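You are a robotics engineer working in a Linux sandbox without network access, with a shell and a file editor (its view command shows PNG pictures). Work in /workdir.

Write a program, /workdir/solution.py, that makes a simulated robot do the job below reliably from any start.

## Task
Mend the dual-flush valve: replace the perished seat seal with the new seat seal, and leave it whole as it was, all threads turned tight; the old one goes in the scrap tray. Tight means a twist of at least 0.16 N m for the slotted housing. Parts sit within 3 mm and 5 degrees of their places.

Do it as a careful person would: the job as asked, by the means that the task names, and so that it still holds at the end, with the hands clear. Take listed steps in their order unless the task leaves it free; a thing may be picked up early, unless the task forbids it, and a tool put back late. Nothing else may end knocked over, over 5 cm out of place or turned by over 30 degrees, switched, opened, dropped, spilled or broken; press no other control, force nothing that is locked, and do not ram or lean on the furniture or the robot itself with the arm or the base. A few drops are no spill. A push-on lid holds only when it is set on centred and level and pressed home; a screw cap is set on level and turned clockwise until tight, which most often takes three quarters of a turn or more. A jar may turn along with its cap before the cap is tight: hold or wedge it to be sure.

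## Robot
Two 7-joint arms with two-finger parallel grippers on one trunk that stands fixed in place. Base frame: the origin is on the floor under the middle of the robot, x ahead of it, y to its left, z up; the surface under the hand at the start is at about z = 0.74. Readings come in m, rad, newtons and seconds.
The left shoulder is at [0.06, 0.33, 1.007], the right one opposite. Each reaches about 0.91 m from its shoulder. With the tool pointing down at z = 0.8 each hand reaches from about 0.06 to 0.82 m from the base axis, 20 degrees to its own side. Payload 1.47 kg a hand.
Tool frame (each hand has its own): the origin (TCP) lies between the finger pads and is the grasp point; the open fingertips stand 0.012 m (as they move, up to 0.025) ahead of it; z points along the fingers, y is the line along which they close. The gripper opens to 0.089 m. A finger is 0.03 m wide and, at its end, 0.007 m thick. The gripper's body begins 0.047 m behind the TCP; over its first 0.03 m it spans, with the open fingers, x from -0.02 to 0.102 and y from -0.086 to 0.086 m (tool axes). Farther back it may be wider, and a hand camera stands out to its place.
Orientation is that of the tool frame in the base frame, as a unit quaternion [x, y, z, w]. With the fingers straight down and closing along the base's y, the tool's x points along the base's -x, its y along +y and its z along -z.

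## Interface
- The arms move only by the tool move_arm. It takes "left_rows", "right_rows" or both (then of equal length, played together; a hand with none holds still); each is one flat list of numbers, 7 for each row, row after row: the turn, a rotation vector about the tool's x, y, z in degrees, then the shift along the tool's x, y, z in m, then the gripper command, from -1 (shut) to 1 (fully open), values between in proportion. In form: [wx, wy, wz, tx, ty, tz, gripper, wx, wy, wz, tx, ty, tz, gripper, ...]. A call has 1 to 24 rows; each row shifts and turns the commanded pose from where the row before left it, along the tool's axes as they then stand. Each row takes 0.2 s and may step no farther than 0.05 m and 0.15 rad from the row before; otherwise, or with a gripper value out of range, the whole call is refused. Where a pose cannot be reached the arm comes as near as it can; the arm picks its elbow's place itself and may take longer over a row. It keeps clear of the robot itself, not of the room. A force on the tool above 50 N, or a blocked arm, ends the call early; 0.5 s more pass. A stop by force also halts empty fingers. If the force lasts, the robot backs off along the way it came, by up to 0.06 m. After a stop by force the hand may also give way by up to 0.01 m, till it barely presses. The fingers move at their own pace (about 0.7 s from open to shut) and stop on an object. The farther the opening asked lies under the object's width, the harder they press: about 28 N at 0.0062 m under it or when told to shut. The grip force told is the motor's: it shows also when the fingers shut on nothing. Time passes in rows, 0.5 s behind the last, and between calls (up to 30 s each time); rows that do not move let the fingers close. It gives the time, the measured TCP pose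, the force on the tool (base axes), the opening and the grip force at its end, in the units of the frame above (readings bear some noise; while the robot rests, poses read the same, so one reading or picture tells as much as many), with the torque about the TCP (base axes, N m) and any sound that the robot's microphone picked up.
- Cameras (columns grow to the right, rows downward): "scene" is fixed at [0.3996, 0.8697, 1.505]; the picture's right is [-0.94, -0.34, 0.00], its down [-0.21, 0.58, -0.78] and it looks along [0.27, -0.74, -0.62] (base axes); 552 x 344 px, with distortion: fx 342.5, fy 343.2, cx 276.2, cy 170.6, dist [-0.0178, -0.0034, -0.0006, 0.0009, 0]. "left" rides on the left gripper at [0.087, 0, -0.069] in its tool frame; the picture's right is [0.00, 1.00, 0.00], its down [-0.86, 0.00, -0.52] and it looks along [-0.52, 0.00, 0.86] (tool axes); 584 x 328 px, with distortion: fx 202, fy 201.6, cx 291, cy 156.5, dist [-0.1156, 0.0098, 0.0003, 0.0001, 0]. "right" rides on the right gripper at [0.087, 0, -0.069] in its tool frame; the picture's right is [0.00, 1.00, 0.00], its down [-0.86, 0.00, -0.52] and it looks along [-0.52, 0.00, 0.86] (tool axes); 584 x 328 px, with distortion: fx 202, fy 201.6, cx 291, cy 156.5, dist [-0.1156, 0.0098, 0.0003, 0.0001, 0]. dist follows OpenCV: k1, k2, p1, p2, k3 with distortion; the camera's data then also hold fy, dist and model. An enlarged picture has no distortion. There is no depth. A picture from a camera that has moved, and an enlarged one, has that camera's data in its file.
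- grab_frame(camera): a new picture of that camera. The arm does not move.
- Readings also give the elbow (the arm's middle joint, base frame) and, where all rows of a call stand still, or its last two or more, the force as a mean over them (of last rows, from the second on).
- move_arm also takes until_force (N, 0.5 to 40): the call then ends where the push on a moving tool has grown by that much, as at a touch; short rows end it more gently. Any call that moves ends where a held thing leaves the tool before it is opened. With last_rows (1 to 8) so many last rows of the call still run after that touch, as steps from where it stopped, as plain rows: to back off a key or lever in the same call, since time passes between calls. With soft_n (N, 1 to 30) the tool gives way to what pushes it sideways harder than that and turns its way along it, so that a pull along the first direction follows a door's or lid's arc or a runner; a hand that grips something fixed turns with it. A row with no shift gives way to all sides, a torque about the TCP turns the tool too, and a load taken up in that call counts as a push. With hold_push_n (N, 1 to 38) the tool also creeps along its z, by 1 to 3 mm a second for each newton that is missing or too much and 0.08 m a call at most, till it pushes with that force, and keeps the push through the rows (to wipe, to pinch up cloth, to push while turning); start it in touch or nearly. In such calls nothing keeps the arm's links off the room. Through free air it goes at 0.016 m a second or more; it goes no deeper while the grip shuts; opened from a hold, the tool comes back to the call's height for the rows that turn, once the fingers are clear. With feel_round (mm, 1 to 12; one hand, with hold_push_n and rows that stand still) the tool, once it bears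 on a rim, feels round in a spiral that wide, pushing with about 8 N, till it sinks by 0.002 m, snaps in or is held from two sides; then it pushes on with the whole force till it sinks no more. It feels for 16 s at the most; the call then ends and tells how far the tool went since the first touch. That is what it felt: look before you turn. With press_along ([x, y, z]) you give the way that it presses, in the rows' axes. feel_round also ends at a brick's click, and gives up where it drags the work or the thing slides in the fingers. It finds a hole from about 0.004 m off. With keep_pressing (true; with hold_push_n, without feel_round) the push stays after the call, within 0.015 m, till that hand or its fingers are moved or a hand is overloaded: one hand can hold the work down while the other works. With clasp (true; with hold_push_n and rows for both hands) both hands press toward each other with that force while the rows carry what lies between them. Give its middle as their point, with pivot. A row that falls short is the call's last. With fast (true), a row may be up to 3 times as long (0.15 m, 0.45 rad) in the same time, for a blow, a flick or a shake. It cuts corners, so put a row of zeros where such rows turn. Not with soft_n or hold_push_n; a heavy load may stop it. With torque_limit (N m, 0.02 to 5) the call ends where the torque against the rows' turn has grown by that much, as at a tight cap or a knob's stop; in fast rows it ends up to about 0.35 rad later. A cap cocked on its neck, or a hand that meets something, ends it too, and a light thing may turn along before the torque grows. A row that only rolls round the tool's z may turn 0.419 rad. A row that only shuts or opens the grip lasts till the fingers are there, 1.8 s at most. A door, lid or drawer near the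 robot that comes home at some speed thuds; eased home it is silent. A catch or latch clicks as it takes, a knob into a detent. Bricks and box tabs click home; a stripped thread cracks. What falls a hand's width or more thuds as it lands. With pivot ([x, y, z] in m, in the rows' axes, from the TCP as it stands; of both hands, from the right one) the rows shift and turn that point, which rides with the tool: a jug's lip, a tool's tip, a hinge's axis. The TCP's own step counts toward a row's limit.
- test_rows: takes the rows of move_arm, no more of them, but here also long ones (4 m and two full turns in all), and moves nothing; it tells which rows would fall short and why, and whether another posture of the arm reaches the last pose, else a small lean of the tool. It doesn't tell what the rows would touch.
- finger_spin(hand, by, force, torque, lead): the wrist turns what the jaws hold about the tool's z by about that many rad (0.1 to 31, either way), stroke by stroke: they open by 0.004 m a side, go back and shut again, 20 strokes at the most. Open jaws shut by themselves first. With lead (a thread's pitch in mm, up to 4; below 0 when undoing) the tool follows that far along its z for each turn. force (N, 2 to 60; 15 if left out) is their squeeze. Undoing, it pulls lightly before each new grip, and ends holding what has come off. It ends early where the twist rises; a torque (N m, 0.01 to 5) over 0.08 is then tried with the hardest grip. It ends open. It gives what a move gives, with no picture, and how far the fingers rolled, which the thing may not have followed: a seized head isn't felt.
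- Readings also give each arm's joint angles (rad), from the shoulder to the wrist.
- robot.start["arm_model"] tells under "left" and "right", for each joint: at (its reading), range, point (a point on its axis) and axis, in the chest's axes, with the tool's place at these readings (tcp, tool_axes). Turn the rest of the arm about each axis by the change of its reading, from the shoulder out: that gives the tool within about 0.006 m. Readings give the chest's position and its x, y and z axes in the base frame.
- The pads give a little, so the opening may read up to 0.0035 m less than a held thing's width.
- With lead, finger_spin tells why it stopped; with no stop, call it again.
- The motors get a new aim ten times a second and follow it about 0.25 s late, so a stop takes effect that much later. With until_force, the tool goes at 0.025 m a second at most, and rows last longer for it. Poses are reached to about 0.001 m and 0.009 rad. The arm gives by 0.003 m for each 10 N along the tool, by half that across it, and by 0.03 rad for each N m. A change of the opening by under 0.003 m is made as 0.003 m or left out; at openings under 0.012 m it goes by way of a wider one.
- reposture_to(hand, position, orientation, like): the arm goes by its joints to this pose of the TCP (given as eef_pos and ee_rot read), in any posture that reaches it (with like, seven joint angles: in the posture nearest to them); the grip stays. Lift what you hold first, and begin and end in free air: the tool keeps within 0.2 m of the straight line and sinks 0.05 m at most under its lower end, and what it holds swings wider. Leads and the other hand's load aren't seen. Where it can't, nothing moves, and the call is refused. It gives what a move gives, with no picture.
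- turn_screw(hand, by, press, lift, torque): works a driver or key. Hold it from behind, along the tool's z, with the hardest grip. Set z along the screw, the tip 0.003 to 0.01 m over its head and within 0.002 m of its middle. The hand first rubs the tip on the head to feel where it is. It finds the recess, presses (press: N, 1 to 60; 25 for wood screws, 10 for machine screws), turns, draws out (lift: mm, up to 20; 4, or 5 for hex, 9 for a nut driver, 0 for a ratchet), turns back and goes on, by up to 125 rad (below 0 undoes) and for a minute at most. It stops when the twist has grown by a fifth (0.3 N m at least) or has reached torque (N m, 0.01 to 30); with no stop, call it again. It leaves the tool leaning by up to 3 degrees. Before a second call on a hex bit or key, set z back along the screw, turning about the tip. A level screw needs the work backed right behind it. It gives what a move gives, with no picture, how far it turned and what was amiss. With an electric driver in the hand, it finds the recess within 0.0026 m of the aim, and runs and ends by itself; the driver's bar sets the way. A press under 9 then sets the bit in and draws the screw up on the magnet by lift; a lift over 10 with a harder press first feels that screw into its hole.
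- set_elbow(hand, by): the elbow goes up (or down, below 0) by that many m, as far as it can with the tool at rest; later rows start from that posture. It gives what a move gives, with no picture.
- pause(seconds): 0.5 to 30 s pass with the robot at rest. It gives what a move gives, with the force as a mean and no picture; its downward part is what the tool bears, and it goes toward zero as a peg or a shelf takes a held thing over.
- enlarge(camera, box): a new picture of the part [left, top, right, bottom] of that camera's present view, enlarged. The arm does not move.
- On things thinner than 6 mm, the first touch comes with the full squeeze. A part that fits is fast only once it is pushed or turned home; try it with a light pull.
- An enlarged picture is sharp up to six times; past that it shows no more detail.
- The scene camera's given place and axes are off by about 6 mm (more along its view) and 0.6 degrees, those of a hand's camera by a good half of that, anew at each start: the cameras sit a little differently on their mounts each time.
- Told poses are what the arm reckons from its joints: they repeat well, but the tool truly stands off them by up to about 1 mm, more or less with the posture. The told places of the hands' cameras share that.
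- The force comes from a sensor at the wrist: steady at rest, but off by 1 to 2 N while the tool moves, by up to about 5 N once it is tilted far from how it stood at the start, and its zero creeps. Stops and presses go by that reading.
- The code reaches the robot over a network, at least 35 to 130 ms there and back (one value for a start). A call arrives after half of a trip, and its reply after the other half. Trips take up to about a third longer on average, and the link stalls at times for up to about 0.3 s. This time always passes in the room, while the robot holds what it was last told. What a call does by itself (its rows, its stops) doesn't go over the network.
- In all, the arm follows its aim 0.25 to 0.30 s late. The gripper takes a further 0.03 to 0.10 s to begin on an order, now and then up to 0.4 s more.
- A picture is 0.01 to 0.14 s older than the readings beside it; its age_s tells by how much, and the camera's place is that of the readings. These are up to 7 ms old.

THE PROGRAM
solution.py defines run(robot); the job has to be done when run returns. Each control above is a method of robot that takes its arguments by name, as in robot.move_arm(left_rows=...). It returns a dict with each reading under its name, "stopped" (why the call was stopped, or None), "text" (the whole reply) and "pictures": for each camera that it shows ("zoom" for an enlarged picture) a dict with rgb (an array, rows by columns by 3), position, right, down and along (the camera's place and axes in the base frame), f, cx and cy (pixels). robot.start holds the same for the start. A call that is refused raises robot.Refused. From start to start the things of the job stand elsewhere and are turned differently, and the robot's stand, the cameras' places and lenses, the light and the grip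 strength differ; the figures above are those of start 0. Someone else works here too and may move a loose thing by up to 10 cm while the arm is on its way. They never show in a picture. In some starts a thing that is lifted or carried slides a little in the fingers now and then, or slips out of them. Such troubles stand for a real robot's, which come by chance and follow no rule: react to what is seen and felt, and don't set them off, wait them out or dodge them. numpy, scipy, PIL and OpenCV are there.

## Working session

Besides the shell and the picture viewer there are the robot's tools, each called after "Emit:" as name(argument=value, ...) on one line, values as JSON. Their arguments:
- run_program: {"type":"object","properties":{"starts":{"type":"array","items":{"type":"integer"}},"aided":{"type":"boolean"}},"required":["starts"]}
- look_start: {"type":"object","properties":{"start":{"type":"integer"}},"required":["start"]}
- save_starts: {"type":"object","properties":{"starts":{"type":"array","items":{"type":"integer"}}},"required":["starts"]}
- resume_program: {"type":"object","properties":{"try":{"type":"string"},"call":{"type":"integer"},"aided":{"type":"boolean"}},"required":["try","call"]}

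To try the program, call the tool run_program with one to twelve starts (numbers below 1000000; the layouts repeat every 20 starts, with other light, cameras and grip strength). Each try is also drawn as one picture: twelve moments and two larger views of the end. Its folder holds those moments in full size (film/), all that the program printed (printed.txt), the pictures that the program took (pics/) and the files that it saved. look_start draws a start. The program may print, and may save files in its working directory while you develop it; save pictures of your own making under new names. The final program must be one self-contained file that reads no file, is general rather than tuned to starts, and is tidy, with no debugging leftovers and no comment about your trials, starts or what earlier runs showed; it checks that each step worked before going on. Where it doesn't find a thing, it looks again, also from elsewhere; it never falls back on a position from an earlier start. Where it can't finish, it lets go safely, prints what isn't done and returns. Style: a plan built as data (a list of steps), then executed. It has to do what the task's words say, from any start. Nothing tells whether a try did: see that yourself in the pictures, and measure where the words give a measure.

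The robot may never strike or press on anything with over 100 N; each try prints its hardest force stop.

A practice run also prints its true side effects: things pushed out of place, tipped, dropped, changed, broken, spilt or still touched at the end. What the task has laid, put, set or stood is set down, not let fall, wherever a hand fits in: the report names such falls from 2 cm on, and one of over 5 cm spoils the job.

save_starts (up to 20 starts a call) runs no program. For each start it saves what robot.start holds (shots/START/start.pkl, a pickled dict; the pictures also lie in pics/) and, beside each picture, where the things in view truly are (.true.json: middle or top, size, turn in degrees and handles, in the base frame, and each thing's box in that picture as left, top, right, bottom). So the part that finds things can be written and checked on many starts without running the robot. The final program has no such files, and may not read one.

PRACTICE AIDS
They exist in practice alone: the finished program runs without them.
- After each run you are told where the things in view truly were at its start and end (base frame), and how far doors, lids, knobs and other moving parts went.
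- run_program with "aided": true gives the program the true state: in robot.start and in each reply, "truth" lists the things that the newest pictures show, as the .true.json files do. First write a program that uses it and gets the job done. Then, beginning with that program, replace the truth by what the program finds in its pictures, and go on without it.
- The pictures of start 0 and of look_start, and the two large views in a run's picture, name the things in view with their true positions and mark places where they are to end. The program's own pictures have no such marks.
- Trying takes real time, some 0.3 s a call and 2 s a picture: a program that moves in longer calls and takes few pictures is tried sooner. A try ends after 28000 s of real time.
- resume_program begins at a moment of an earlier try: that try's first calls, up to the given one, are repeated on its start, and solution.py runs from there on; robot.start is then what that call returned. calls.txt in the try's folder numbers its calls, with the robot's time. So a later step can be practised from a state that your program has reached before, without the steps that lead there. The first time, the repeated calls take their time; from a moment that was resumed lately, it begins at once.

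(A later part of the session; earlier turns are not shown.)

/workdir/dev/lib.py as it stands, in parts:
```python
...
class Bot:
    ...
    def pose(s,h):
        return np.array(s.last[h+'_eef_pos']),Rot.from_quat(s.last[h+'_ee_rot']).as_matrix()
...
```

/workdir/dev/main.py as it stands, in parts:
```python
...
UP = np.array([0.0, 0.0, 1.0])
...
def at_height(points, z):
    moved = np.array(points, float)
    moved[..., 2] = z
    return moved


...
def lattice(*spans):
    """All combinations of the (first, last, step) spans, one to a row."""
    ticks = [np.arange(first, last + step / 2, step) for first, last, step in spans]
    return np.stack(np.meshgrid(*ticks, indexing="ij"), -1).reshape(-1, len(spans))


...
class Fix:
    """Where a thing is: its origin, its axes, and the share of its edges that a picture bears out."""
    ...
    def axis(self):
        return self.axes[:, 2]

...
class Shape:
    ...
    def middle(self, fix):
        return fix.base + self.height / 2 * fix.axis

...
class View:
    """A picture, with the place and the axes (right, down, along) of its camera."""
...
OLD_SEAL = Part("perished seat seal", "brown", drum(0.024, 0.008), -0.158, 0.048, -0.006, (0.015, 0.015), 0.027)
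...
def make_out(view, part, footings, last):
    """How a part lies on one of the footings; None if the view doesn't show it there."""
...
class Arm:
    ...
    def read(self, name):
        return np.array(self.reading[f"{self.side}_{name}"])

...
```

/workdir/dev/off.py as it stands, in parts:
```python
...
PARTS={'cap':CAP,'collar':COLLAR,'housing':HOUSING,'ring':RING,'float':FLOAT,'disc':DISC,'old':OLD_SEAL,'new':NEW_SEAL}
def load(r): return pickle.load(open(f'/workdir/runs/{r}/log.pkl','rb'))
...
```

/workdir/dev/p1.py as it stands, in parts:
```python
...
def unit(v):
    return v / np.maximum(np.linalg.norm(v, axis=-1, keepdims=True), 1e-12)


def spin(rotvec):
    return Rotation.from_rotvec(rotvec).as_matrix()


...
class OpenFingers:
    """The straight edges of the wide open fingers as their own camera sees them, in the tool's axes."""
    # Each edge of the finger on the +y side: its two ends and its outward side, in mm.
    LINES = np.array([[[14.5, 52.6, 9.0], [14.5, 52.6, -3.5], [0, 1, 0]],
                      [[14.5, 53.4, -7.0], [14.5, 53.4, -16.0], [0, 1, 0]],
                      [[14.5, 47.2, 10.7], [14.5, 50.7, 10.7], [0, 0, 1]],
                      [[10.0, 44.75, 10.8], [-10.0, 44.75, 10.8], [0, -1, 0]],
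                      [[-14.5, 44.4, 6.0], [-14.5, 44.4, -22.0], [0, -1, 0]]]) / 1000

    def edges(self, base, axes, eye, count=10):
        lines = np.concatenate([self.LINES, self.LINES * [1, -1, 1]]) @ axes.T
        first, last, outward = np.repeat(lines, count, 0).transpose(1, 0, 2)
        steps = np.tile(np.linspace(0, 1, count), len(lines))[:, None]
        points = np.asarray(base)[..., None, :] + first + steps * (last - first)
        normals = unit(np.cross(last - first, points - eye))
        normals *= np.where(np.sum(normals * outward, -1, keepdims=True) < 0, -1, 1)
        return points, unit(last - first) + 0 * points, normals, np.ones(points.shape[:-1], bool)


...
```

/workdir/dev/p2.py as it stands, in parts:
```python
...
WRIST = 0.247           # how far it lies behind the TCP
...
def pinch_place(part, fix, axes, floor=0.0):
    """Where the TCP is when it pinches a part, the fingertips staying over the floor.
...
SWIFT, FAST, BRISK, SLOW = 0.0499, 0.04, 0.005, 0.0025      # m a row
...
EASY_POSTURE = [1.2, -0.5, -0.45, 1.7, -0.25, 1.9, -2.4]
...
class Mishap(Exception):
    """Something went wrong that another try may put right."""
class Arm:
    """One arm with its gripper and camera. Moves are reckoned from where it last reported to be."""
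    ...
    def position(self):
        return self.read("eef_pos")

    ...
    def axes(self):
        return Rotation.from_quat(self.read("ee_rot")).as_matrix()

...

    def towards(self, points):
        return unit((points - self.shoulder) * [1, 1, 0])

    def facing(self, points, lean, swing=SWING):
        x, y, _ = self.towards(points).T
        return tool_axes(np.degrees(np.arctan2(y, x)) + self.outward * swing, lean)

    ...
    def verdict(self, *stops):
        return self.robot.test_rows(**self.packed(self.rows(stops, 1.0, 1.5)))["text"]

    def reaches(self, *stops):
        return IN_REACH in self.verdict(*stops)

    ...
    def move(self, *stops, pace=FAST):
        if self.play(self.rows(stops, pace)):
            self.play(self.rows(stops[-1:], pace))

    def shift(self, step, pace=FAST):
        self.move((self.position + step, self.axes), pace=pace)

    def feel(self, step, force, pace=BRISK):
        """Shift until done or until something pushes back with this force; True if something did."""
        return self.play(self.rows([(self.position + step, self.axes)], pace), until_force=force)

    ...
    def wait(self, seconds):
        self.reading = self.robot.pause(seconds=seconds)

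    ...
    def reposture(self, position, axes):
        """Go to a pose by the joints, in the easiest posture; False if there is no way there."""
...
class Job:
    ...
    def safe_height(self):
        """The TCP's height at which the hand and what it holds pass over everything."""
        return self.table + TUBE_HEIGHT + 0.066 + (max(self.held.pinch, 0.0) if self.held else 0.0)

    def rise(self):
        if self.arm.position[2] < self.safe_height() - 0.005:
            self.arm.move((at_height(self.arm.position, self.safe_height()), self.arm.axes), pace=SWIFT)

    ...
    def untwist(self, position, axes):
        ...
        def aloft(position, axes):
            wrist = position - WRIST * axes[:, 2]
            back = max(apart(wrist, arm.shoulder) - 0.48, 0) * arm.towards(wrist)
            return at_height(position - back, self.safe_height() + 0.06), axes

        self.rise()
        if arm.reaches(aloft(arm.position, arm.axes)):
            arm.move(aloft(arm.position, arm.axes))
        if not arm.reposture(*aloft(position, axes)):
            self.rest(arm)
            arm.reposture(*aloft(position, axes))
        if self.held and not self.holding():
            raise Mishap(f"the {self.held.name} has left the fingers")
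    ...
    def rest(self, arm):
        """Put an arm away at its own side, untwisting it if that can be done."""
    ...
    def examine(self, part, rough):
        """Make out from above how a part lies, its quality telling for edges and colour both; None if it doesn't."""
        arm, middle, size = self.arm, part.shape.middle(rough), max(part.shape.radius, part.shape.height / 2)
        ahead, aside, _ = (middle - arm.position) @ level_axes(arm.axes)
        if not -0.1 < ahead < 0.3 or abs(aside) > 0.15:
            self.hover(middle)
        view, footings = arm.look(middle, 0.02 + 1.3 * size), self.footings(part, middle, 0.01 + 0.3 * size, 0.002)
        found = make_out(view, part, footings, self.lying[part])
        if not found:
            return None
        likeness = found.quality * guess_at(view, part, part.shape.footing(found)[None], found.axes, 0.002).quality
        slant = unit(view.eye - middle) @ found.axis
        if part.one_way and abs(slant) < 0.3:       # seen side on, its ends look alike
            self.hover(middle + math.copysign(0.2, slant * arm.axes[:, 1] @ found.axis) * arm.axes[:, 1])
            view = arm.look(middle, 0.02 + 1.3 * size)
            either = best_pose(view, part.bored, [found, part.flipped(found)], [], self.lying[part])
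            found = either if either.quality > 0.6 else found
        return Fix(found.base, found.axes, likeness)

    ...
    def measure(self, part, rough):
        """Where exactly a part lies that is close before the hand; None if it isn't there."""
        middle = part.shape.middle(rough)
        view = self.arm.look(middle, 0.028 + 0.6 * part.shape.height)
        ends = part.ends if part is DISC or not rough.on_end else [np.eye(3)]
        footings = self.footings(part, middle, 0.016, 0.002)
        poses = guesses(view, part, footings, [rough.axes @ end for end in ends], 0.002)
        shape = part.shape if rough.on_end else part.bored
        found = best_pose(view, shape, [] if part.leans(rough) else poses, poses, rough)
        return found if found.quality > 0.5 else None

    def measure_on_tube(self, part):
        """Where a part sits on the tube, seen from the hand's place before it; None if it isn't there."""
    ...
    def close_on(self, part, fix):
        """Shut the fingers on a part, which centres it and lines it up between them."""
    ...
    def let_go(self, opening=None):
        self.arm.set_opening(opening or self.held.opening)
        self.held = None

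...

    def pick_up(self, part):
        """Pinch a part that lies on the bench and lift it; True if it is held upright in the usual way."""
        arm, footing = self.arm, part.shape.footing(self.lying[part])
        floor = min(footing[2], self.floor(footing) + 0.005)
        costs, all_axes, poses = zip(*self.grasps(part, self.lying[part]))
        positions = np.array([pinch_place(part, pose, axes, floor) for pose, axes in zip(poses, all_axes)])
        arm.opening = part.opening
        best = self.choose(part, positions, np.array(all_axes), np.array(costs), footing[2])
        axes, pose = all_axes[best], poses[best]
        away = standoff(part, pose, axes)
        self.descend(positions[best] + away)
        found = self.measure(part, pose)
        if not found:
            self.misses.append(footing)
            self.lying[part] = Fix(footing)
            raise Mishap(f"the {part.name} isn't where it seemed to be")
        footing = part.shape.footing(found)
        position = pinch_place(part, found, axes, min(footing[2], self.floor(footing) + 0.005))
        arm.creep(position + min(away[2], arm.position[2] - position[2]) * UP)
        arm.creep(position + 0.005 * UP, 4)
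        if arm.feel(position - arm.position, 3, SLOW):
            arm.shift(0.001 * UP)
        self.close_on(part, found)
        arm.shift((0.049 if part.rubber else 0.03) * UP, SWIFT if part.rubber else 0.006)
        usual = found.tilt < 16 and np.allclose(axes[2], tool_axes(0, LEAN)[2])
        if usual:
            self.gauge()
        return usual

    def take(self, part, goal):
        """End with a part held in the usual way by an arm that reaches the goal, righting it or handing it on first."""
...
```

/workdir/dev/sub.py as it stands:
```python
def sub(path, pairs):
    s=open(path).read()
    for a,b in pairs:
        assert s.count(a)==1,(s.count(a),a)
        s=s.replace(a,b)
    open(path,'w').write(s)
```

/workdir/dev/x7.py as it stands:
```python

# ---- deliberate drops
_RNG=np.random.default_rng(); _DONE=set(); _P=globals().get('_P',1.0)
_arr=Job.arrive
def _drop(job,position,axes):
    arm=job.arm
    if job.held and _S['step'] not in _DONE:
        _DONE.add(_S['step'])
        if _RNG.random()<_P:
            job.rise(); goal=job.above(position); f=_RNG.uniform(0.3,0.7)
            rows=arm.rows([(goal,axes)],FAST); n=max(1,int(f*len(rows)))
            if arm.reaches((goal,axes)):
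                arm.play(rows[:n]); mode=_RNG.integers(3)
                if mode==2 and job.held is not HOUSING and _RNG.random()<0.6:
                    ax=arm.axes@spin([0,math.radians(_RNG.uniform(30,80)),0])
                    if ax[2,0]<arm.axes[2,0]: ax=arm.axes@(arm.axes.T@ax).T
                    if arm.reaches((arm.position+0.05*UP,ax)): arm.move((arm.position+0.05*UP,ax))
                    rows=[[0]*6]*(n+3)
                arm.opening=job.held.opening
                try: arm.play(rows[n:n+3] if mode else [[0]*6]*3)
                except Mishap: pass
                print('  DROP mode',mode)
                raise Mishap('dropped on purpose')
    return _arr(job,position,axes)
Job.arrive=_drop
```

View /workdir/m.png

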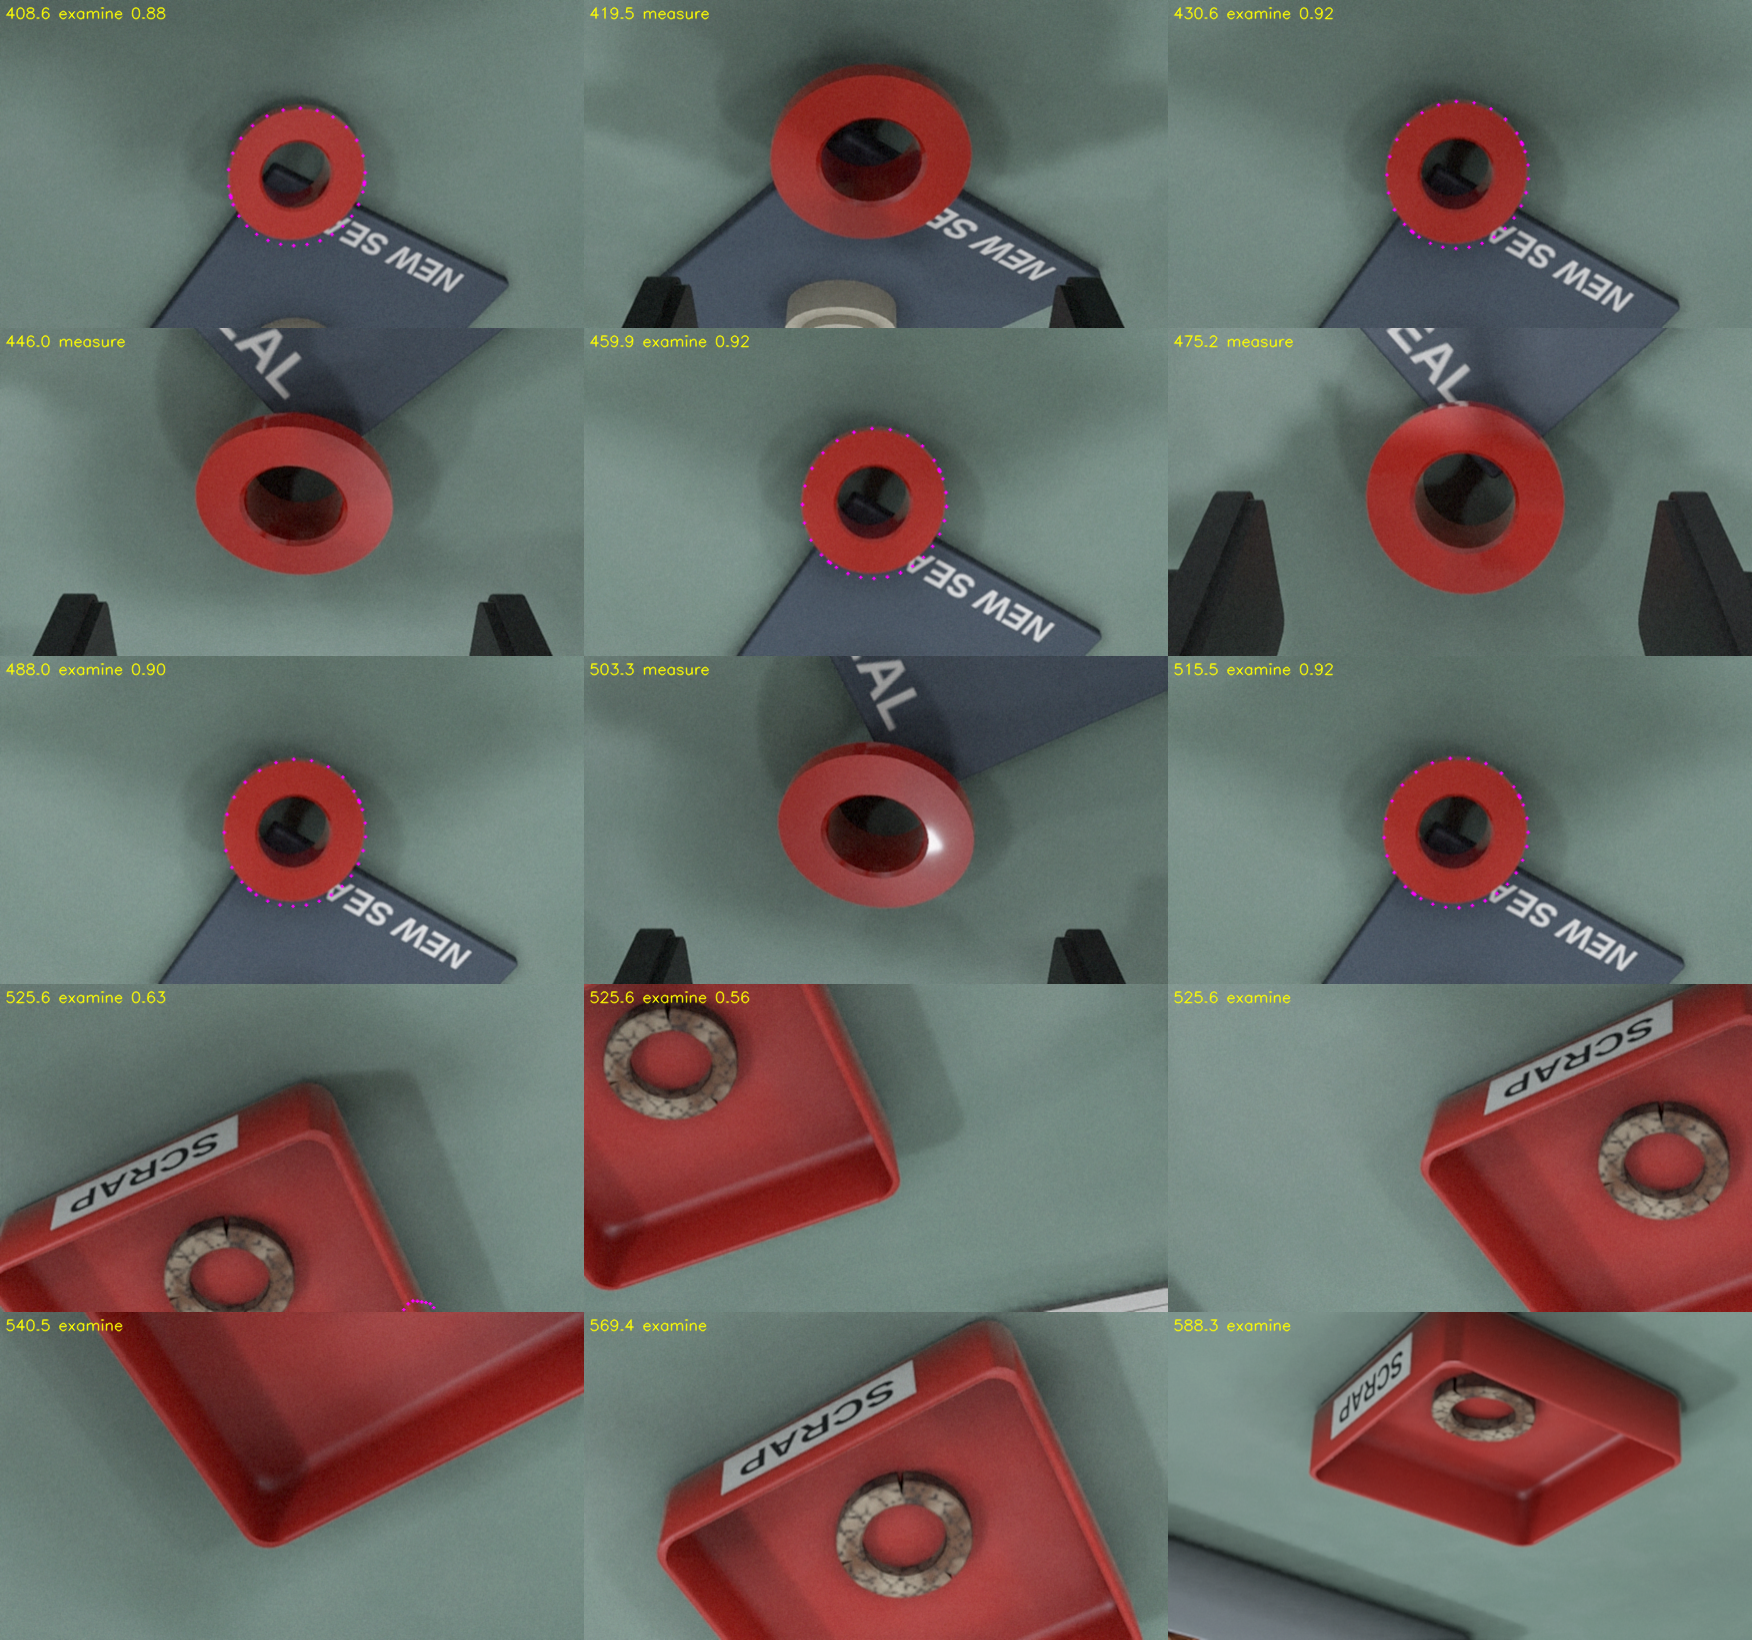

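```bash
cd /workdir; cat > dev/y1.py <<'E'
"""close looks that found nothing: what would a full search give?"""
import sys,glob,re; sys.path.insert(0,'/workdir/dev')
from off import *
from multiprocessing import Pool
BY={p.name[:9].strip():p for p in PARTS.values()}
def work(r):
    out=[]
    T=open(f'/workdir/runs/{r}/dev.txt').read()
    ms=list(re.finditer(r'  near (.{1,9}?) +t=([\d.]+) NONE',T))
    if not ms: return out
    L=load(r)
    for m in ms:
        part=BY[m[1].strip()]; t=float(m[2])
        i=[i for i,e in enumerate(L) if e['tag']=='measure' and abs(e['t']-t)<0.3]
        if not i: continue
        e=L[i[0]]; prev=[f for x in L[:i[0]] for f in x.get('fix',[]) if f[0]==part.name]
        tr=e['truth'].get(part.name)
        p,R=e['pose']; eye,ax=e['mount']; v=View(e['pic'],p+R@eye,R@ax)
        if not prev: continue
        rough=Fix(prev[-1][1],prev[-1][2]); mid=part.shape.middle(rough)
        if np.linalg.norm(mid-p)>0.15: continue
        foot=at_height(mid,0.74)+lattice((-0.016,0.016,0.002),(-0.016,0.016,0.002),(0,0,1))
        f=make_out(v,part,foot,rough)
        d=tr and np.round((np.array(tr['centre'])-mid)*1e3)
        out.append(f"{r} {t} {part.name[:9]} rough={rough.tilt:.0f} T={tr and tr['tilt']} off={d} -> "+(f"q={f.quality:.2f} tilt={f.tilt:.0f} agree={f.axis@rough.axis:.2f} err={tr and np.round((part.shape.middle(f)-tr['centre'])*1e3)}" if f else 'None'))
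    return out
rs=[f.split('/')[3] for f in sorted(glob.glob('/workdir/runs/0[34]*/log.pkl')) if f.split('/')[3]>='036']
with Pool(6) as P:
    for o in P.imap(work,rs):
        for l in o: print(l)
E
nproc; time python3 dev/y1.py
```

```text
2
037_start69 376.2 lift disc rough=0 T=0 off=[51. 20.  1.] -> None
037_start74 875.7 top cap rough=90 T=90 off=[1. 1. 1.] -> q=0.99 tilt=90 agree=0.09 err=[ 1.  1. -1.]
037_start75 475.6 ballast r rough=0 T=0 off=[ 67. -59.   1.] -> None
037_start77 488.2 ballast r rough=0 T=0 off=[-53. -17.   0.] -> None
037_start78 376.6 lift disc rough=0 T=0 off=[-68.   6.   1.] -> None
038_start1 107.6 top cap rough=90 T=90 off=[ 3. -1.  0.] -> q=0.98 tilt=90 agree=0.02 err=[-1.  2. -0.]
038_start1 131.3 top cap rough=47 T=90 off=[ 2. -1. -1.] -> q=1.00 tilt=90 agree=0.66 err=[-1.  2.  0.]
038_start1 186.9 top cap rough=90 T=None off=None -> None
038_start1 219.9 top cap rough=90 T=None off=None -> None
038_start1 297.0 top cap rough=90 T=None off=None -> None
038_start10 737.6 ballast r rough=0 T=None off=None -> None
038_start10 758.7 ballast r rough=90 T=None off=None -> None
038_start10 885.2 ballast r rough=90 T=109 off=[841. -40.  -2.] -> None
038_start10 911.8 ballast r rough=90 T=109 off=[849. -39.  -2.] -> None
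038_start10 946.8 ballast r rough=0 T=109 off=[435. 134.   9.] -> None
038_start10 977.2 ballast r rough=0 T=109 off=[433. 133.   9.] -> None
038_start11 124.7 top cap rough=90 T=None off=None -> None
038_start11 163.7 top cap rough=90 T=None off=None -> None
038_start11 192.8 top cap rough=90 T=None off=None -> None
038_start11 219.4 top cap rough=0 T=None off=None -> None
038_start11 253.9 top cap rough=90 T=None off=None -> None
038_start2 2036.4 slotted h rough=90 T=117 off=[ 127. -112.   20.] -> None
038_start2 2080.3 slotted h rough=53 T=117 off=[-1. -0. -2.] -> None
038_start2 2248.0 slotted h rough=90 T=117 off=[-14.  11.  21.] -> None
038_start2 2289.1 slotted h rough=90 T=117 off=[123.  90.   2.] -> None
038_start3 61.6 top cap rough=0 T=180 off=[-285. -864.   -0.] -> None
038_start3 91.6 top cap rough=0 T=180 off=[-233. -843.   -0.] -> None
038_start3 121.6 top cap rough=90 T=180 off=[-218. -897.   -5.] -> None
038_start3 151.4 top cap rough=90 T=180 off=[-109. -887.   -5.] -> None
038_start3 225.2 top cap rough=90 T=180 off=[-112. -884.   -5.] -> None
038_start3 254.7 top cap rough=90 T=180 off=[-118. -881.   -4.] -> None
038_start4 559.3 ballast r rough=0 T=0 off=[ 1. -0.  1.] -> q=0.78 tilt=0 agree=1.00 err=[ 1. -0. -0.]
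038_start4 626.9 ballast r rough=40 T=46 off=[1. 1. 6.] -> q=0.89 tilt=30 agree=0.98 err=[ 0. -0. -1.]
038_start6 96.0 top cap rough=90 T=90 off=[ 548.  967. -740.] -> None
038_start6 144.5 top cap rough=90 T=90 off=[ 584.  946. -740.] -> None
038_start6 173.4 top cap rough=90 T=90 off=[ 719.  898. -740.] -> None
038_start6 200.6 top cap rough=90 T=90 off=[ 577.  957. -740.] -> None
038_start6 227.6 top cap rough=0 T=90 off=[ 617.  906. -736.] -> None
038_start7 334.9 ballast r rough=24 T=None off=None -> None
038_start7 366.1 ballast r rough=90 T=None off=None -> None
038_start7 410.0 ballast r rough=63 T=None off=None -> None
038_start9 979.0 slotted h rough=90 T=90 off=[-571. -140.   -1.] -> None
039_start2 1751.1 ballast r rough=24 T=90 off=[ 129. 1426.    5.] -> None
039_start2 1932.0 ballast r rough=24 T=90 off=[ 130. 1405.    6.] -> None
039_start2 2089.8 ballast r rough=25 T=90 off=[ -6. -51.   7.] -> None
039_start6 1358.0 top cap rough=0 T=0 off=[ 2. -1.  1.] -> q=0.60 tilt=90 agree=-0.00 err=[ -1.   0. -14.]
039_start6 1392.0 top cap rough=0 T=0 off=[ 2. -2.  1.] -> None
039_start6 1424.2 top cap rough=0 T=0 off=[ 2. -1.  1.] -> None
039_start7 57.2 top cap rough=0 T=0 off=[-1.  1.  1.] -> q=0.83 tilt=23 agree=0.92 err=[  0.  -1. -12.]
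039_start7 857.2 perished  rough=58 T=117 off=[-5. -1.  4.] -> None
043_start79 373.6 lift disc rough=0 T=0 off=[-16.  85.   0.] -> None
044_start100 1132.2 ballast r rough=0 T=None off=None -> None
044_start100 1455.3 ballast r rough=0 T=None off=None -> None
044_start100 1476.0 ballast r rough=0 T=None off=None -> None
044_start100 1619.4 ballast r rough=57 T=None off=None -> None
044_start102 291.3 half-flus rough=0 T=180 off=[ 68. -29.   0.] -> None
044_start96 816.8 slotted h rough=90 T=90 off=[-0.  1.  2.] -> None
044_start98 980.3 slotted h rough=90 T=90 off=[-0. -2.  2.] -> q=0.72 tilt=90 agree=1.00 err=[-1.  0.  1.]
044_start99 445.5 ballast r rough=90 T=90 off=[-1.  4. -0.] -> q=0.76 tilt=90 agree=1.00 err=[-0.  0.  1.]
044_start99 1579.4 ballast r rough=33 T=90 off=[-44. 245.   9.] -> None
045_start15 373.3 lift disc rough=0 T=0 off=[ 80. -15.   0.] -> None
045_start18 387.9 lift disc rough=0 T=0 off=[-51.  33.  -1.] -> None
045_start93 392.2 lift disc rough=0 T=0 off=[-23. -77.  -0.] -> None
045_start96 398.9 lift disc rough=0 T=0 off=[31. 47.  0.] -> None
045_start97 731.2 stop coll rough=0 T=0 off=[62. 36.  1.] -> None
046_start67 623.0 ballast r rough=0 T=0 off=[-77.  41.   0.] -> None
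046_start7 399.9 lift disc rough=0 T=0 off=[-61.  54.  -0.] -> None
046_start73 439.9 half-flus rough=0 T=0 off=[-39.  84.   1.] -> None
048_start107 645.9 half-flus rough=0 T=0 off=[ 46. -26.  -0.] -> None
048_start110 419.5 lift disc rough=128 T=166 off=[ 0. -3. -4.] -> q=0.83 tilt=166 agree=0.79 err=[-1.  0. -1.]
048_start110 446.0 lift disc rough=136 T=166 off=[ 1. -1. -4.] -> q=0.86 tilt=167 agree=0.84 err=[-1.  0. -1.]
048_start110 475.2 lift disc rough=136 T=166 off=[ 1. -2. -4.] -> q=0.82 tilt=180 agree=0.72 err=[-2. -1. -4.]
048_start110 503.3 lift disc rough=136 T=166 off=[ 1. -2. -4.] -> q=0.84 tilt=167 agree=0.85 err=[-1.  1. -0.]
real	0m41.639s
user	1m16.698s
sys	0m1.663s
```

```bash
cd /workdir; python3 - <<'E'
import pickle,glob,numpy as np,collections
for f in sorted(glob.glob('/workdir/runs/04[35-8]*/calls.pkl')):
    C=pickle.load(open(f,'rb')); c=collections.OrderedDict(); r=collections.Counter(); fl=collections.OrderedDict()
    for i,(n,st,k,rep) in enumerate(C):
        if n=='test_rows' and 'every row' not in rep['text']: c[st]=c.get(st,0)+1
        if n=='reposture_to': r[st]+=1
        if n=='move_arm':
            for s in ('left','right'):
                J=rep[s+'_joint angles']
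                if J[5]<-0.6: fl[st]=min(fl.get(st,0),J[5])
    print(f.split('/')[3],'short:',{k[-12:]:(v,r[k]) for k,v in c.items()},'flip:',{k[-12:]:round(v,1) for k,v in fl.items()})
E
```

```text
043_start79 short: {} flip: {'he lift disc': -0.6}
043_start80 short: {} flip: {}
043_start81 short: {' the housing': (1, 1)} flip: {}
043_start82 short: {} flip: {'he lift disc': -0.7}
043_start83 short: {'ballast ring': (1, 1)} flip: {}
043_start85 short: {'ballast ring': (1, 1)} flip: {}
043_start86 short: {} flip: {}
043_start87 short: {} flip: {'he lift disc': -0.8, 'the new seal': -0.7}
043_start88 short: {} flip: {'he lift disc': -0.7, 'ballast ring': -0.7, ' the top cap': -0.6}
043_start89 short: {} flip: {'ff the float': -0.7}
043_start90 short: {} flip: {'he lift disc': -0.7}
043_start91 short: {} flip: {}
045_start12 short: {} flip: {}
045_start13 short: {} flip: {'he lift disc': -0.8}
045_start15 short: {} flip: {' the top cap': -0.7}
045_start16 short: {' the housing': (1, 1)} flip: {}
045_start17 short: {} flip: {'he lift disc': -0.7}
045_start18 short: {' the housing': (1, 1)} flip: {' the top cap': -0.6}
045_start92 short: {} flip: {}
045_start93 short: {} flip: {'he lift disc': -0.8}
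045_start95 short: {} flip: {'he lift disc': -0.7}
045_start96 short: {} flip: {'ballast ring': -0.7, ' the top cap': -0.7}
045_start97 short: {} flip: {'he lift disc': -0.7}
045_start99 short: {'he lift disc': (1, 1)} flip: {}
046_start100 short: {' the housing': (1, 1)} flip: {' the top cap': -0.7}
046_start11 short: {} flip: {}
046_start13 short: {} flip: {'e scrap tray': -0.9}
046_start18 short: {'it the float': (1, 1), ' the housing': (1, 1)} flip: {' the top cap': -0.7}
046_start31 short: {} flip: {}
046_start33 short: {} flip: {'ballast ring': -1.1, ' the housing': -1.1}
046_start38 short: {} flip: {'he lift disc': -0.7, ' stop collar': -0.6}
046_start53 short: {} flip: {}
046_start67 short: {} flip: {'ballast ring': -0.8, 'ff the float': -0.6, 'he lift disc': -0.7}
046_start7 short: {} flip: {'ff the float': -0.7, 'it the float': -0.7}
046_start73 short: {} flip: {}
046_start97 short: {} flip: {'he lift disc': -0.7}
048_start107 short: {'the new seal': (2, 1), 'it the float': (1, 1), ' the housing': (1, 1)} flip: {'ff the float': -0.6, 'the new seal': -0.6, ' the top cap': -0.7}
048_start110 short: {'he lift disc': (2, 0), 'ballast ring': (1, 1)} flip: {}
048_start111 short: {' the top cap': (2, 2)} flip: {' the top cap': -0.7, 'the new seal': -0.6}
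048_start112 short: {'e scrap tray': (6, 1)} flip: {'he lift disc': -0.9, 'e scrap tray': -1.3}
048_start113 short: {} flip: {}
```

```bash
cd /workdir; cp dev/p1.py dev/p1_v6.py; cp dev/p2.py dev/p2_v6.py; cat dev/p1.py dev/p2.py > solution.py; cat >> solution.py <<'E'

def run(robot):
    a=Arm.__new__(Arm); a.robot,a.side,a.reading,a.outward=robot,'left',robot.start,1
    a.shoulder=np.array([0.06,0.33,1.007]); a.opening=0.027
    def show(t): print(t,a.position.round(3),a.axes[:,2].round(2),a.read('joint angles').round(2),a.read('elbow').round(2),a.gap)
    def rp(p,A,like=EASY_POSTURE):
        try:
            k=dict(like=like) if like else {}
            a.reading=robot.reposture_to(hand='left',position=list(map(float,p)),orientation=Rotation.from_matrix(A).as_quat().tolist(),**k); show('done'); return True
        except robot.Refused as e: print('refused',str(e)[:300]); return False
    a.wait(0.5); show('start')
    tray=np.array([0.674,0.0,0.74]); goal=a.shoulder+0.55*a.towards(tray); goal[2]=1.105; A=a.facing(tray,25,10)
    if rp(goal,A): return
    wrist=a.position-WRIST*a.axes[:,2]; fore=unit(wrist-a.read('elbow')); z=a.axes[:,2]
    R=spin(unit(np.cross(z,fore))*math.acos(z@fore))
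    stops=[(wrist+WRIST*(spin(s*Rotation.from_matrix(R).as_rotvec())@z),spin(s*Rotation.from_matrix(R).as_rotvec())@a.axes) for s in (1,)]
    print(a.verdict(*stops)[:300]); a.move(*stops); show('straight')
    if rp(goal,A): return
    if rp(a.position,a.axes): rp(goal,A)
E
grep -n "^17[6-9] \|^18[01] " runs/048_start112/calls.txt
```

```text
176:176 288.5 s move_arm
177:177 289.9 s move_arm
178:178 291.6 s move_arm
179:179 291.7 s enlarge
180:180 291.9 s test_rows
181:181 292.0 s test_rows
```

Emit:
resume_program(try="048_start112", call=179)

```text
start 112: the program ran to its end; ended at 299 s after 5 calls; force stops 0; side effects: dv worn is still touched; picture: runs/049_start112/film.png
truly, at the start (base frame, m): new seat seal middle [0.623, 0.573, 0.76], turned -108.0 degrees; stop collar middle [0.61, 0.26, 0.934], turned -90.0 degrees; slotted housing middle [0.61, 0.26, 0.865], turned -90.0 degrees; top cap middle [0.61, 0.26, 0.974], turned -90.0 degrees; scrap top [0.673, 0.004, 0.744], turned -80.0 degrees
truly, at the end (base frame, m): new seat seal middle [0.623, 0.573, 0.76], turned -108.0 degrees; lift disc middle [0.492, -0.001, 0.748], turned -120.0 degrees; half-flush float middle [0.372, 0.682, 0.76], turned -35.0 degrees; ballast ring middle [0.45, 0.58, 0.746], turned -50.0 degrees; stop collar middle [0.512, 0.442, 0.749], turned -70.0 degrees; slotted housing middle [0.35, -0.06, 0.8], turned -121.0 degrees; top cap middle [0.49, 0.099, 0.751], turned -111.0 degrees; perished seat seal middle [0.542, 0.07, 1.083], turned -119.0 degrees; scrap top [0.673, 0.004, 0.744], turned -80.0 degrees; scrap tray middle [0.673, 0.004, 0.757], turned -80.0 degrees; repair stand middle [0.61, 0.26, 0.859], turned -90.0 degrees
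start [0.606 0.26  1.106] [ 0.66  0.1  -0.74] [ 1.25  0.62 -1.64  1.52 -2.35 -0.94 -0.25] [0.16 0.19 1.25] 0.0312
refused it found no way there; nothing moved
every row is in reach
straight [0.683 0.274 1.326] [0.98 0.16 0.15] [ 1.88  0.32 -1.96  1.71 -2.5   0.18 -0.36] [0.08 0.24 1.29] 0.0312
done [0.544 0.069 1.105] [ 0.4  -0.13 -0.91] [ 1.33 -0.12 -0.76  1.89 -0.23  0.92 -2.81] [0.1  0.34 1.3 ] 0.0312
```

```bash
cd /workdir; for r in runs/0[2-4]*; do [ -f $r/solution.py ] && ! grep -q "on purpose" $r/solution.py && grep -H "left the\|has left" $r/printed.txt 2>/dev/null; done | sed -E 's/runs\/([0-9]+)_start([0-9]+).*trying to ([^:]*):.*/\1 \2 \3/' | cut -c1-80 | awk '$1>="030"' | column -c 200
```

```text
bash: column: command not found
```

```bash
cd /workdir; for r in runs/0[2-4]*; do [ -f $r/solution.py ] && ! grep -q "on purpose" $r/solution.py && ! grep -q _RESUME\= $r/solution.py && grep -H "left the\|has left" $r/printed.txt 2>/dev/null; done | sed -E 's/runs\/([0-9]+)_start([0-9]+).*trying to ([^:]*):.*/\1 \2 \3/' | cut -c1-60 | paste - - - ; for r in 048_start107; do awk '/# take off the ballast/,/# take off the float/' runs/$r/dev.txt | head -8 | cut -c1-200; done; grep -h -A1 "hand ballast" runs/04[568]*/dev.txt | grep -o "slide.*" | head -12
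```

```text
runs/022_start20/printed.txt:<run_path>.Mishap: stopped in r	runs/023_start20/printed.txt:<run_path>.Mishap: stopped in r	027 21 fit the ballast ring
runs/027_start21/printed.txt:Trouble while getting clear: st	029 26 fit the stop collar	029 29 lay the perished seal in the scrap tray
029 32 fit the lift disc	runs/029_start35/printed.txt:Trouble while getting clear: st	runs/029_start35/printed.txt:Trouble while getting clear: st
032 42 press on the top cap	runs/032_start43/printed.txt:Trouble while getting clear: st	033 42 fit the lift disc
033 42 fit the lift disc	033 43 take off the top cap	033 52 take off the stop collar
033 55 take off the ballast ring	033 55 fit the float	033 56 fit the stop collar
034 57 take off the ballast ring	034 59 lay the perished seal in the scrap tray	037 73 take off the ballast ring
037 73 take off the ballast ring	037 73 take off the float	037 75 fit the ballast ring
041 84 take off the top cap	041 88 take off the housing	042 94 take off the ballast ring
043 87 fit the new seal	045 95 take off the lift disc	045 99 take off the lift disc
046 18 take off the stop collar	046 67 fit the lift disc	046 97 take off the float
047 107 take off the ballast ring	047 110 take off the ballast ring	047 111 take off the ballast ring
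047 111 take off the lift disc	047 113 fit the ballast ring	048 107 take off the ballast ring
048 107 fit the new seal	048 110 fit the lift disc	048 111 take off the top cap
048 111 fit the new seal	048 112 lay the perished seal in the scrap tray	
# take off the ballast ring t=170.4 call=109
  hand ballast r t=186.2 q=0.91 tilt=0.2 err=[0.5, -0.1, 1.5] T=0 yaw=-90.0
     slide [-0.4, 0.1, -0.4] gap 0.0352 gf 27.0
  choose left lay at [-0.1   0.16] d 0.46 lean 42 swing 16 room 41.4 cost 0.027 spent 1
   ! t=194.3 ['heard: thud', 'stopped in row 15 (left hand): the held thing left the tool; the commanded pose is now the measured one']
Trouble while trying to take off the ballast ring: stopped in row 15 (left hand): the held thing left the tool; the commanded pose is now the measured one
  LOSS ballast ring t 196.9 hand at [-0.1    0.16   0.076] now (array([-0.103,  0.16 ,  0.005]), 0) True
  mouth g=0.87 q=0.81 shift [0.3, -0.2, 0.0] err [1.2, -0.3, 1.0]
slide [-0.5, -0.1, -0.6] gap 0.0357 gf 26.0
slide [0.7, 0.3, -1.0] gap 0.0357 gf 26.1
slide [0.1, 0.1, -0.0] gap 0.0357 gf 25.8
slide [0.5, -0.0, 0.3] gap 0.0361 gf 27.7
slide [-0.1, -0.0, 1.2] gap 0.0361 gf 27.7
slide [-0.2, -0.1, 1.3] gap 0.0361 gf 28.2
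slide [-0.5, -0.0, -0.2] gap 0.0355 gf 27.8
slide [0.1, -0.1, 0.1] gap 0.0355 gf 28.1
slide [0.2, -0.1, 0.1] gap 0.0355 gf 27.7
slide [-0.7, 0.0, -0.6] gap 0.0356 gf 28.4
slide [0.9, 0.1, -0.5] gap 0.0356 gf 27.9
slide [2.1, 0.0, -0.3] gap 0.0356 gf 27.6
```

```bash
cd /workdir; cat dev/mkd.sh; cat dev/xh.py 2>/dev/null | head -5; ls dev/x*.py; cat dev/sub.py
```

```text
cd /workdir; cat dev/p1.py dev/p2.py dev/wrap.py > solution.py; echo "_P=$1" >> solution.py; cat dev/x7.py >> solution.py; python3 -m py_compile solution.py && echo ok

import pickle,base64,zlib
def setup(robot,side='left',tube=(0.61,0.16,0.979)):
    S=pickle.loads(zlib.decompress(base64.b64decode(STATE)))
    job=Job.__new__(Job); job.robot=robot
dev/x1.py
dev/x10.py
dev/x11.py
dev/x2.py
dev/x3.py
dev/x4.py
dev/x5.py
dev/x6.py
dev/x7.py
dev/x8.py
dev/x9.py
dev/xh.py
def sub(path, pairs):
    s=open(path).read()
    for a,b in pairs:
        assert s.count(a)==1,(s.count(a),a)
        s=s.replace(a,b)
    open(path,'w').write(s)
```

```bash
cd /workdir; cat dev/x7.py; python3 - <<'E'
import sys; sys.path.insert(0,'dev')
from sub import sub
sub('dev/p2.py',[
('''    def towards(self, points):
        return unit((points - self.shoulder) * [1, 1, 0])
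''','''    def straightened(self):
        """The pose with the hand in line with the forearm, in which the wrist can turn over on the spot."""
        wrist = self.position - WRIST * self.axes[:, 2]
        forearm = unit(wrist - self.read("elbow"))
        bend = math.acos(np.clip(self.axes[:, 2] @ forearm, -1, 1)) * unit(np.cross(self.axes[:, 2], forearm))
        return wrist + WRIST * forearm, spin(bend) @ self.axes

    def towards(self, points):
        return unit((points - self.shoulder) * [1, 1, 0])
'''),
('''            return at_height(position - back, self.safe_height() + 0.06), axes

        self.rise()
        if arm.reaches(aloft(arm.position, arm.axes)):
            arm.move(aloft(arm.position, arm.axes))
        if not arm.reposture(*aloft(position, axes)):
            self.rest(arm)
            arm.reposture(*aloft(position, axes))
''','''            return at_height(position - back, max(position[2], self.safe_height() + 0.06)), axes

        def by_way_of(*pose):
            if arm.reaches(aloft(*pose)):
                arm.move(aloft(*pose))
            return arm.reposture(*aloft(position, axes))

        self.rise()
        if not (by_way_of(arm.position, arm.axes) or by_way_of(*arm.straightened())):
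            self.rest(arm)
            arm.reposture(*aloft(position, axes))
'''),
('''        return found if found.quality > 0.5 else None

    def measure_on_tube''','''        return found if found.quality > 0.5 else make_out(view, part, footings, rough)

    def measure_on_tube'''),
('''    def pick_up(self, part):
        """Pinch a part that lies on the bench and lift it; True if it is held upright in the usual way."""
        arm, footing = self.arm, part.shape.footing(self.lying[part])
        floor = min(footing[2], self.floor(footing) + 0.005)
''','''    def pinch_floor(self, part, fix):
        """How low the fingertips may go beside a lying part. They stay over whatever props a rubber one up."""
        if part.rubber and 2 < fix.tilt < 178:
            return max(part.shape.middle(fix)[2] - 0.006, self.table)
        footing = part.shape.footing(fix)
        return min(footing[2], self.floor(footing) + 0.005)

    def pick_up(self, part):
        """Pinch a part that lies on the bench and lift it; True if it is held upright in the usual way."""
        arm, footing = self.arm, part.shape.footing(self.lying[part])
        floor = self.pinch_floor(part, self.lying[part])
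'''),
('''        footing = part.shape.footing(found)
        position = pinch_place(part, found, axes, min(footing[2], self.floor(footing) + 0.005))
''','''        if abs(found.axis @ pose.axis) < 0.7:
            self.lying[part] = found
            raise Mishap(f"the {part.name} doesn't lie as it seemed to")
        position = pinch_place(part, found, axes, self.pinch_floor(part, found))
'''),
('''        self.close_on(part, found)
        arm.shift((0.049 if part.rubber else 0.03) * UP, SWIFT if part.rubber else 0.006)
''','''        self.close_on(part, found)
        arm.shift((0.049 if part.rubber else 0.03) * UP, SWIFT if part.rubber else 0.006)
        if part.rubber and arm.gap > part.grip + 0.005 + 0.001 * (part is OLD_SEAL):
            arm.feel(position - arm.position, 4)
            self.lying[part] = found
            self.let_go()
            raise Mishap(f"the fingers have caught more than the {part.name}")
'''),
('''        if not found:
            raise Mishap(f"the {part.name} doesn't stand where it was set down")''','''        if not (found and found.on_end):
            raise Mishap(f"the {part.name} doesn't stand where it was set down")'''),
])
E
grep -h -A1 "hand perished" runs/0[34]*/dev.txt | grep -o "gap [0-9.]*" | sort | uniq -c | awk '{printf "%s(%s) ",$3,$1}'; echo;  grep -h -A1 "hand new seat" runs/0[34]*/dev.txt | grep -o "gap [0-9.]*" | sort | uniq -c | awk '{printf "%s(%s) ",$3,$1}'
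```

```text
# ---- deliberate drops
_RNG=np.random.default_rng(); _DONE=set(); _P=globals().get('_P',1.0)
_arr=Job.arrive
def _drop(job,position,axes):
    arm=job.arm
    if job.held and _S['step'] not in _DONE:
        _DONE.add(_S['step'])
        if _RNG.random()<_P:
            job.rise(); goal=job.above(position); f=_RNG.uniform(0.3,0.7)
            rows=arm.rows([(goal,axes)],FAST); n=max(1,int(f*len(rows)))
            if arm.reaches((goal,axes)):
                arm.play(rows[:n]); mode=_RNG.integers(3)
                if mode==2 and job.held is not HOUSING and _RNG.random()<0.6:
                    ax=arm.axes@spin([0,math.radians(_RNG.uniform(30,80)),0])
                    if ax[2,0]<arm.axes[2,0]: ax=arm.axes@(arm.axes.T@ax).T
                    if arm.reaches((arm.position+0.05*UP,ax)): arm.move((arm.position+0.05*UP,ax))
                    rows=[[0]*6]*(n+3)
                arm.opening=job.held.opening
                try: arm.play(rows[n:n+3] if mode else [[0]*6]*3)
                except Mishap: pass
                print('  DROP mode',mode)
                raise Mishap('dropped on purpose')
    return _arr(job,position,axes)
Job.arrive=_drop
0.0299(1) 0.03(1) 0.0302(1) 0.0303(2) 0.0304(26) 0.0305(2) 0.0307(3) 0.0308(16) 0.0309(3) 0.031(2) 0.0311(11) 0.0312(18) 0.0313(16) 0.0314(4) 0.0315(9) 0.0316(27) 0.0317(7) 0.0319(5) 0.032(1) 0.0321(2) 
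0.0343(1) 0.0352(6) 0.0355(7) 0.0356(12) 0.0357(7) 0.0358(1) 0.0359(11) 0.036(53) 0.0361(11) 0.0363(22) 0.0364(66) 0.0365(42) 0.0367(11) 0.0368(17) 0.0369(5) 0.0399(1) 0.0403(1) 0.0428(1) 0.0467(1) 0.0476(4) 
```

```bash
cd /workdir; grep -A1 "hand new seat" runs/0[34]*/dev.txt | grep -B1 "gap 0.04\|gap 0.034" | cut -c1-150; python3 - <<'E'
import sys; sys.path.insert(0,'dev')
from sub import sub
sub('dev/p2.py',[
('''        if part.rubber and arm.gap > part.grip + 0.005 + 0.001 * (part is OLD_SEAL):
''','''        if part.rubber and arm.gap > 0.7 * part.grip + 0.3 * part.width:    # alone, it would squash farther
''')])
E
```

```text
runs/032_start43/dev.txt:  hand new seat  t=442.1 NONE true=([0.609, -0.038, 0.979], 14) seen=True
runs/032_start43/dev.txt-     slide [0.3, -0.3, -1.3] gap 0.0476 gf 27.9
--
runs/032_start43/dev.txt:  hand new seat  t=510.4 q=0.50 tilt=4.0 err=[1.0, -0.1, 1.5] T=17 yaw=-97.0
runs/032_start43/dev.txt-     slide [-0.4, -0.0, -1.0] gap 0.0476 gf 27.9
--
runs/032_start43/dev.txt:  hand new seat  t=575.4 q=0.37 tilt=0.1 err=[0.6, -0.4, 4.9] T=15 yaw=-95.0
runs/032_start43/dev.txt-     slide [-0.5, -0.1, -0.4] gap 0.0476 gf 28.1
--
runs/032_start47/dev.txt:  hand new seat  t=321.8 q=0.82 tilt=1.6 err=[-0.2, 0.2, 0.8] T=1 yaw=-82.0
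runs/032_start47/dev.txt-     slide [0.0, 0.1, -4.2] gap 0.0343 gf 9.3
--
runs/039_start15/dev.txt:  hand new seat  t=324.4 q=0.86 tilt=2.0 err=[-2.0, 1.1, -2.2] T=0 yaw=-109.0
runs/039_start15/dev.txt-     slide [-0.5, 0.1, 0.8] gap 0.0428 gf 23.5
--
runs/040_start74/dev.txt:  hand new seat  t=449.3 q=0.92 tilt=0.5 err=[0.4, 0.1, -0.1] T=0 yaw=-84.0
runs/040_start74/dev.txt-     slide [0.0, 0.1, -1.2] gap 0.0467 gf 21.3
--
runs/040_start74/dev.txt:  hand new seat  t=597.3 q=0.79 tilt=2.6 err=[0.2, 0.6, -0.3] T=0 yaw=-86.0
runs/040_start74/dev.txt-     slide [0.9, -0.2, -2.3] gap 0.0476 gf 20.7
--
runs/048_start111/dev.txt:  hand new seat  t=562.2 q=0.90 tilt=6.5 err=[-0.6, 0.4, 1.0] T=7 yaw=-57.0
runs/048_start111/dev.txt-     slide [0.5, -0.1, -0.5] gap 0.0403 gf 16.3
```

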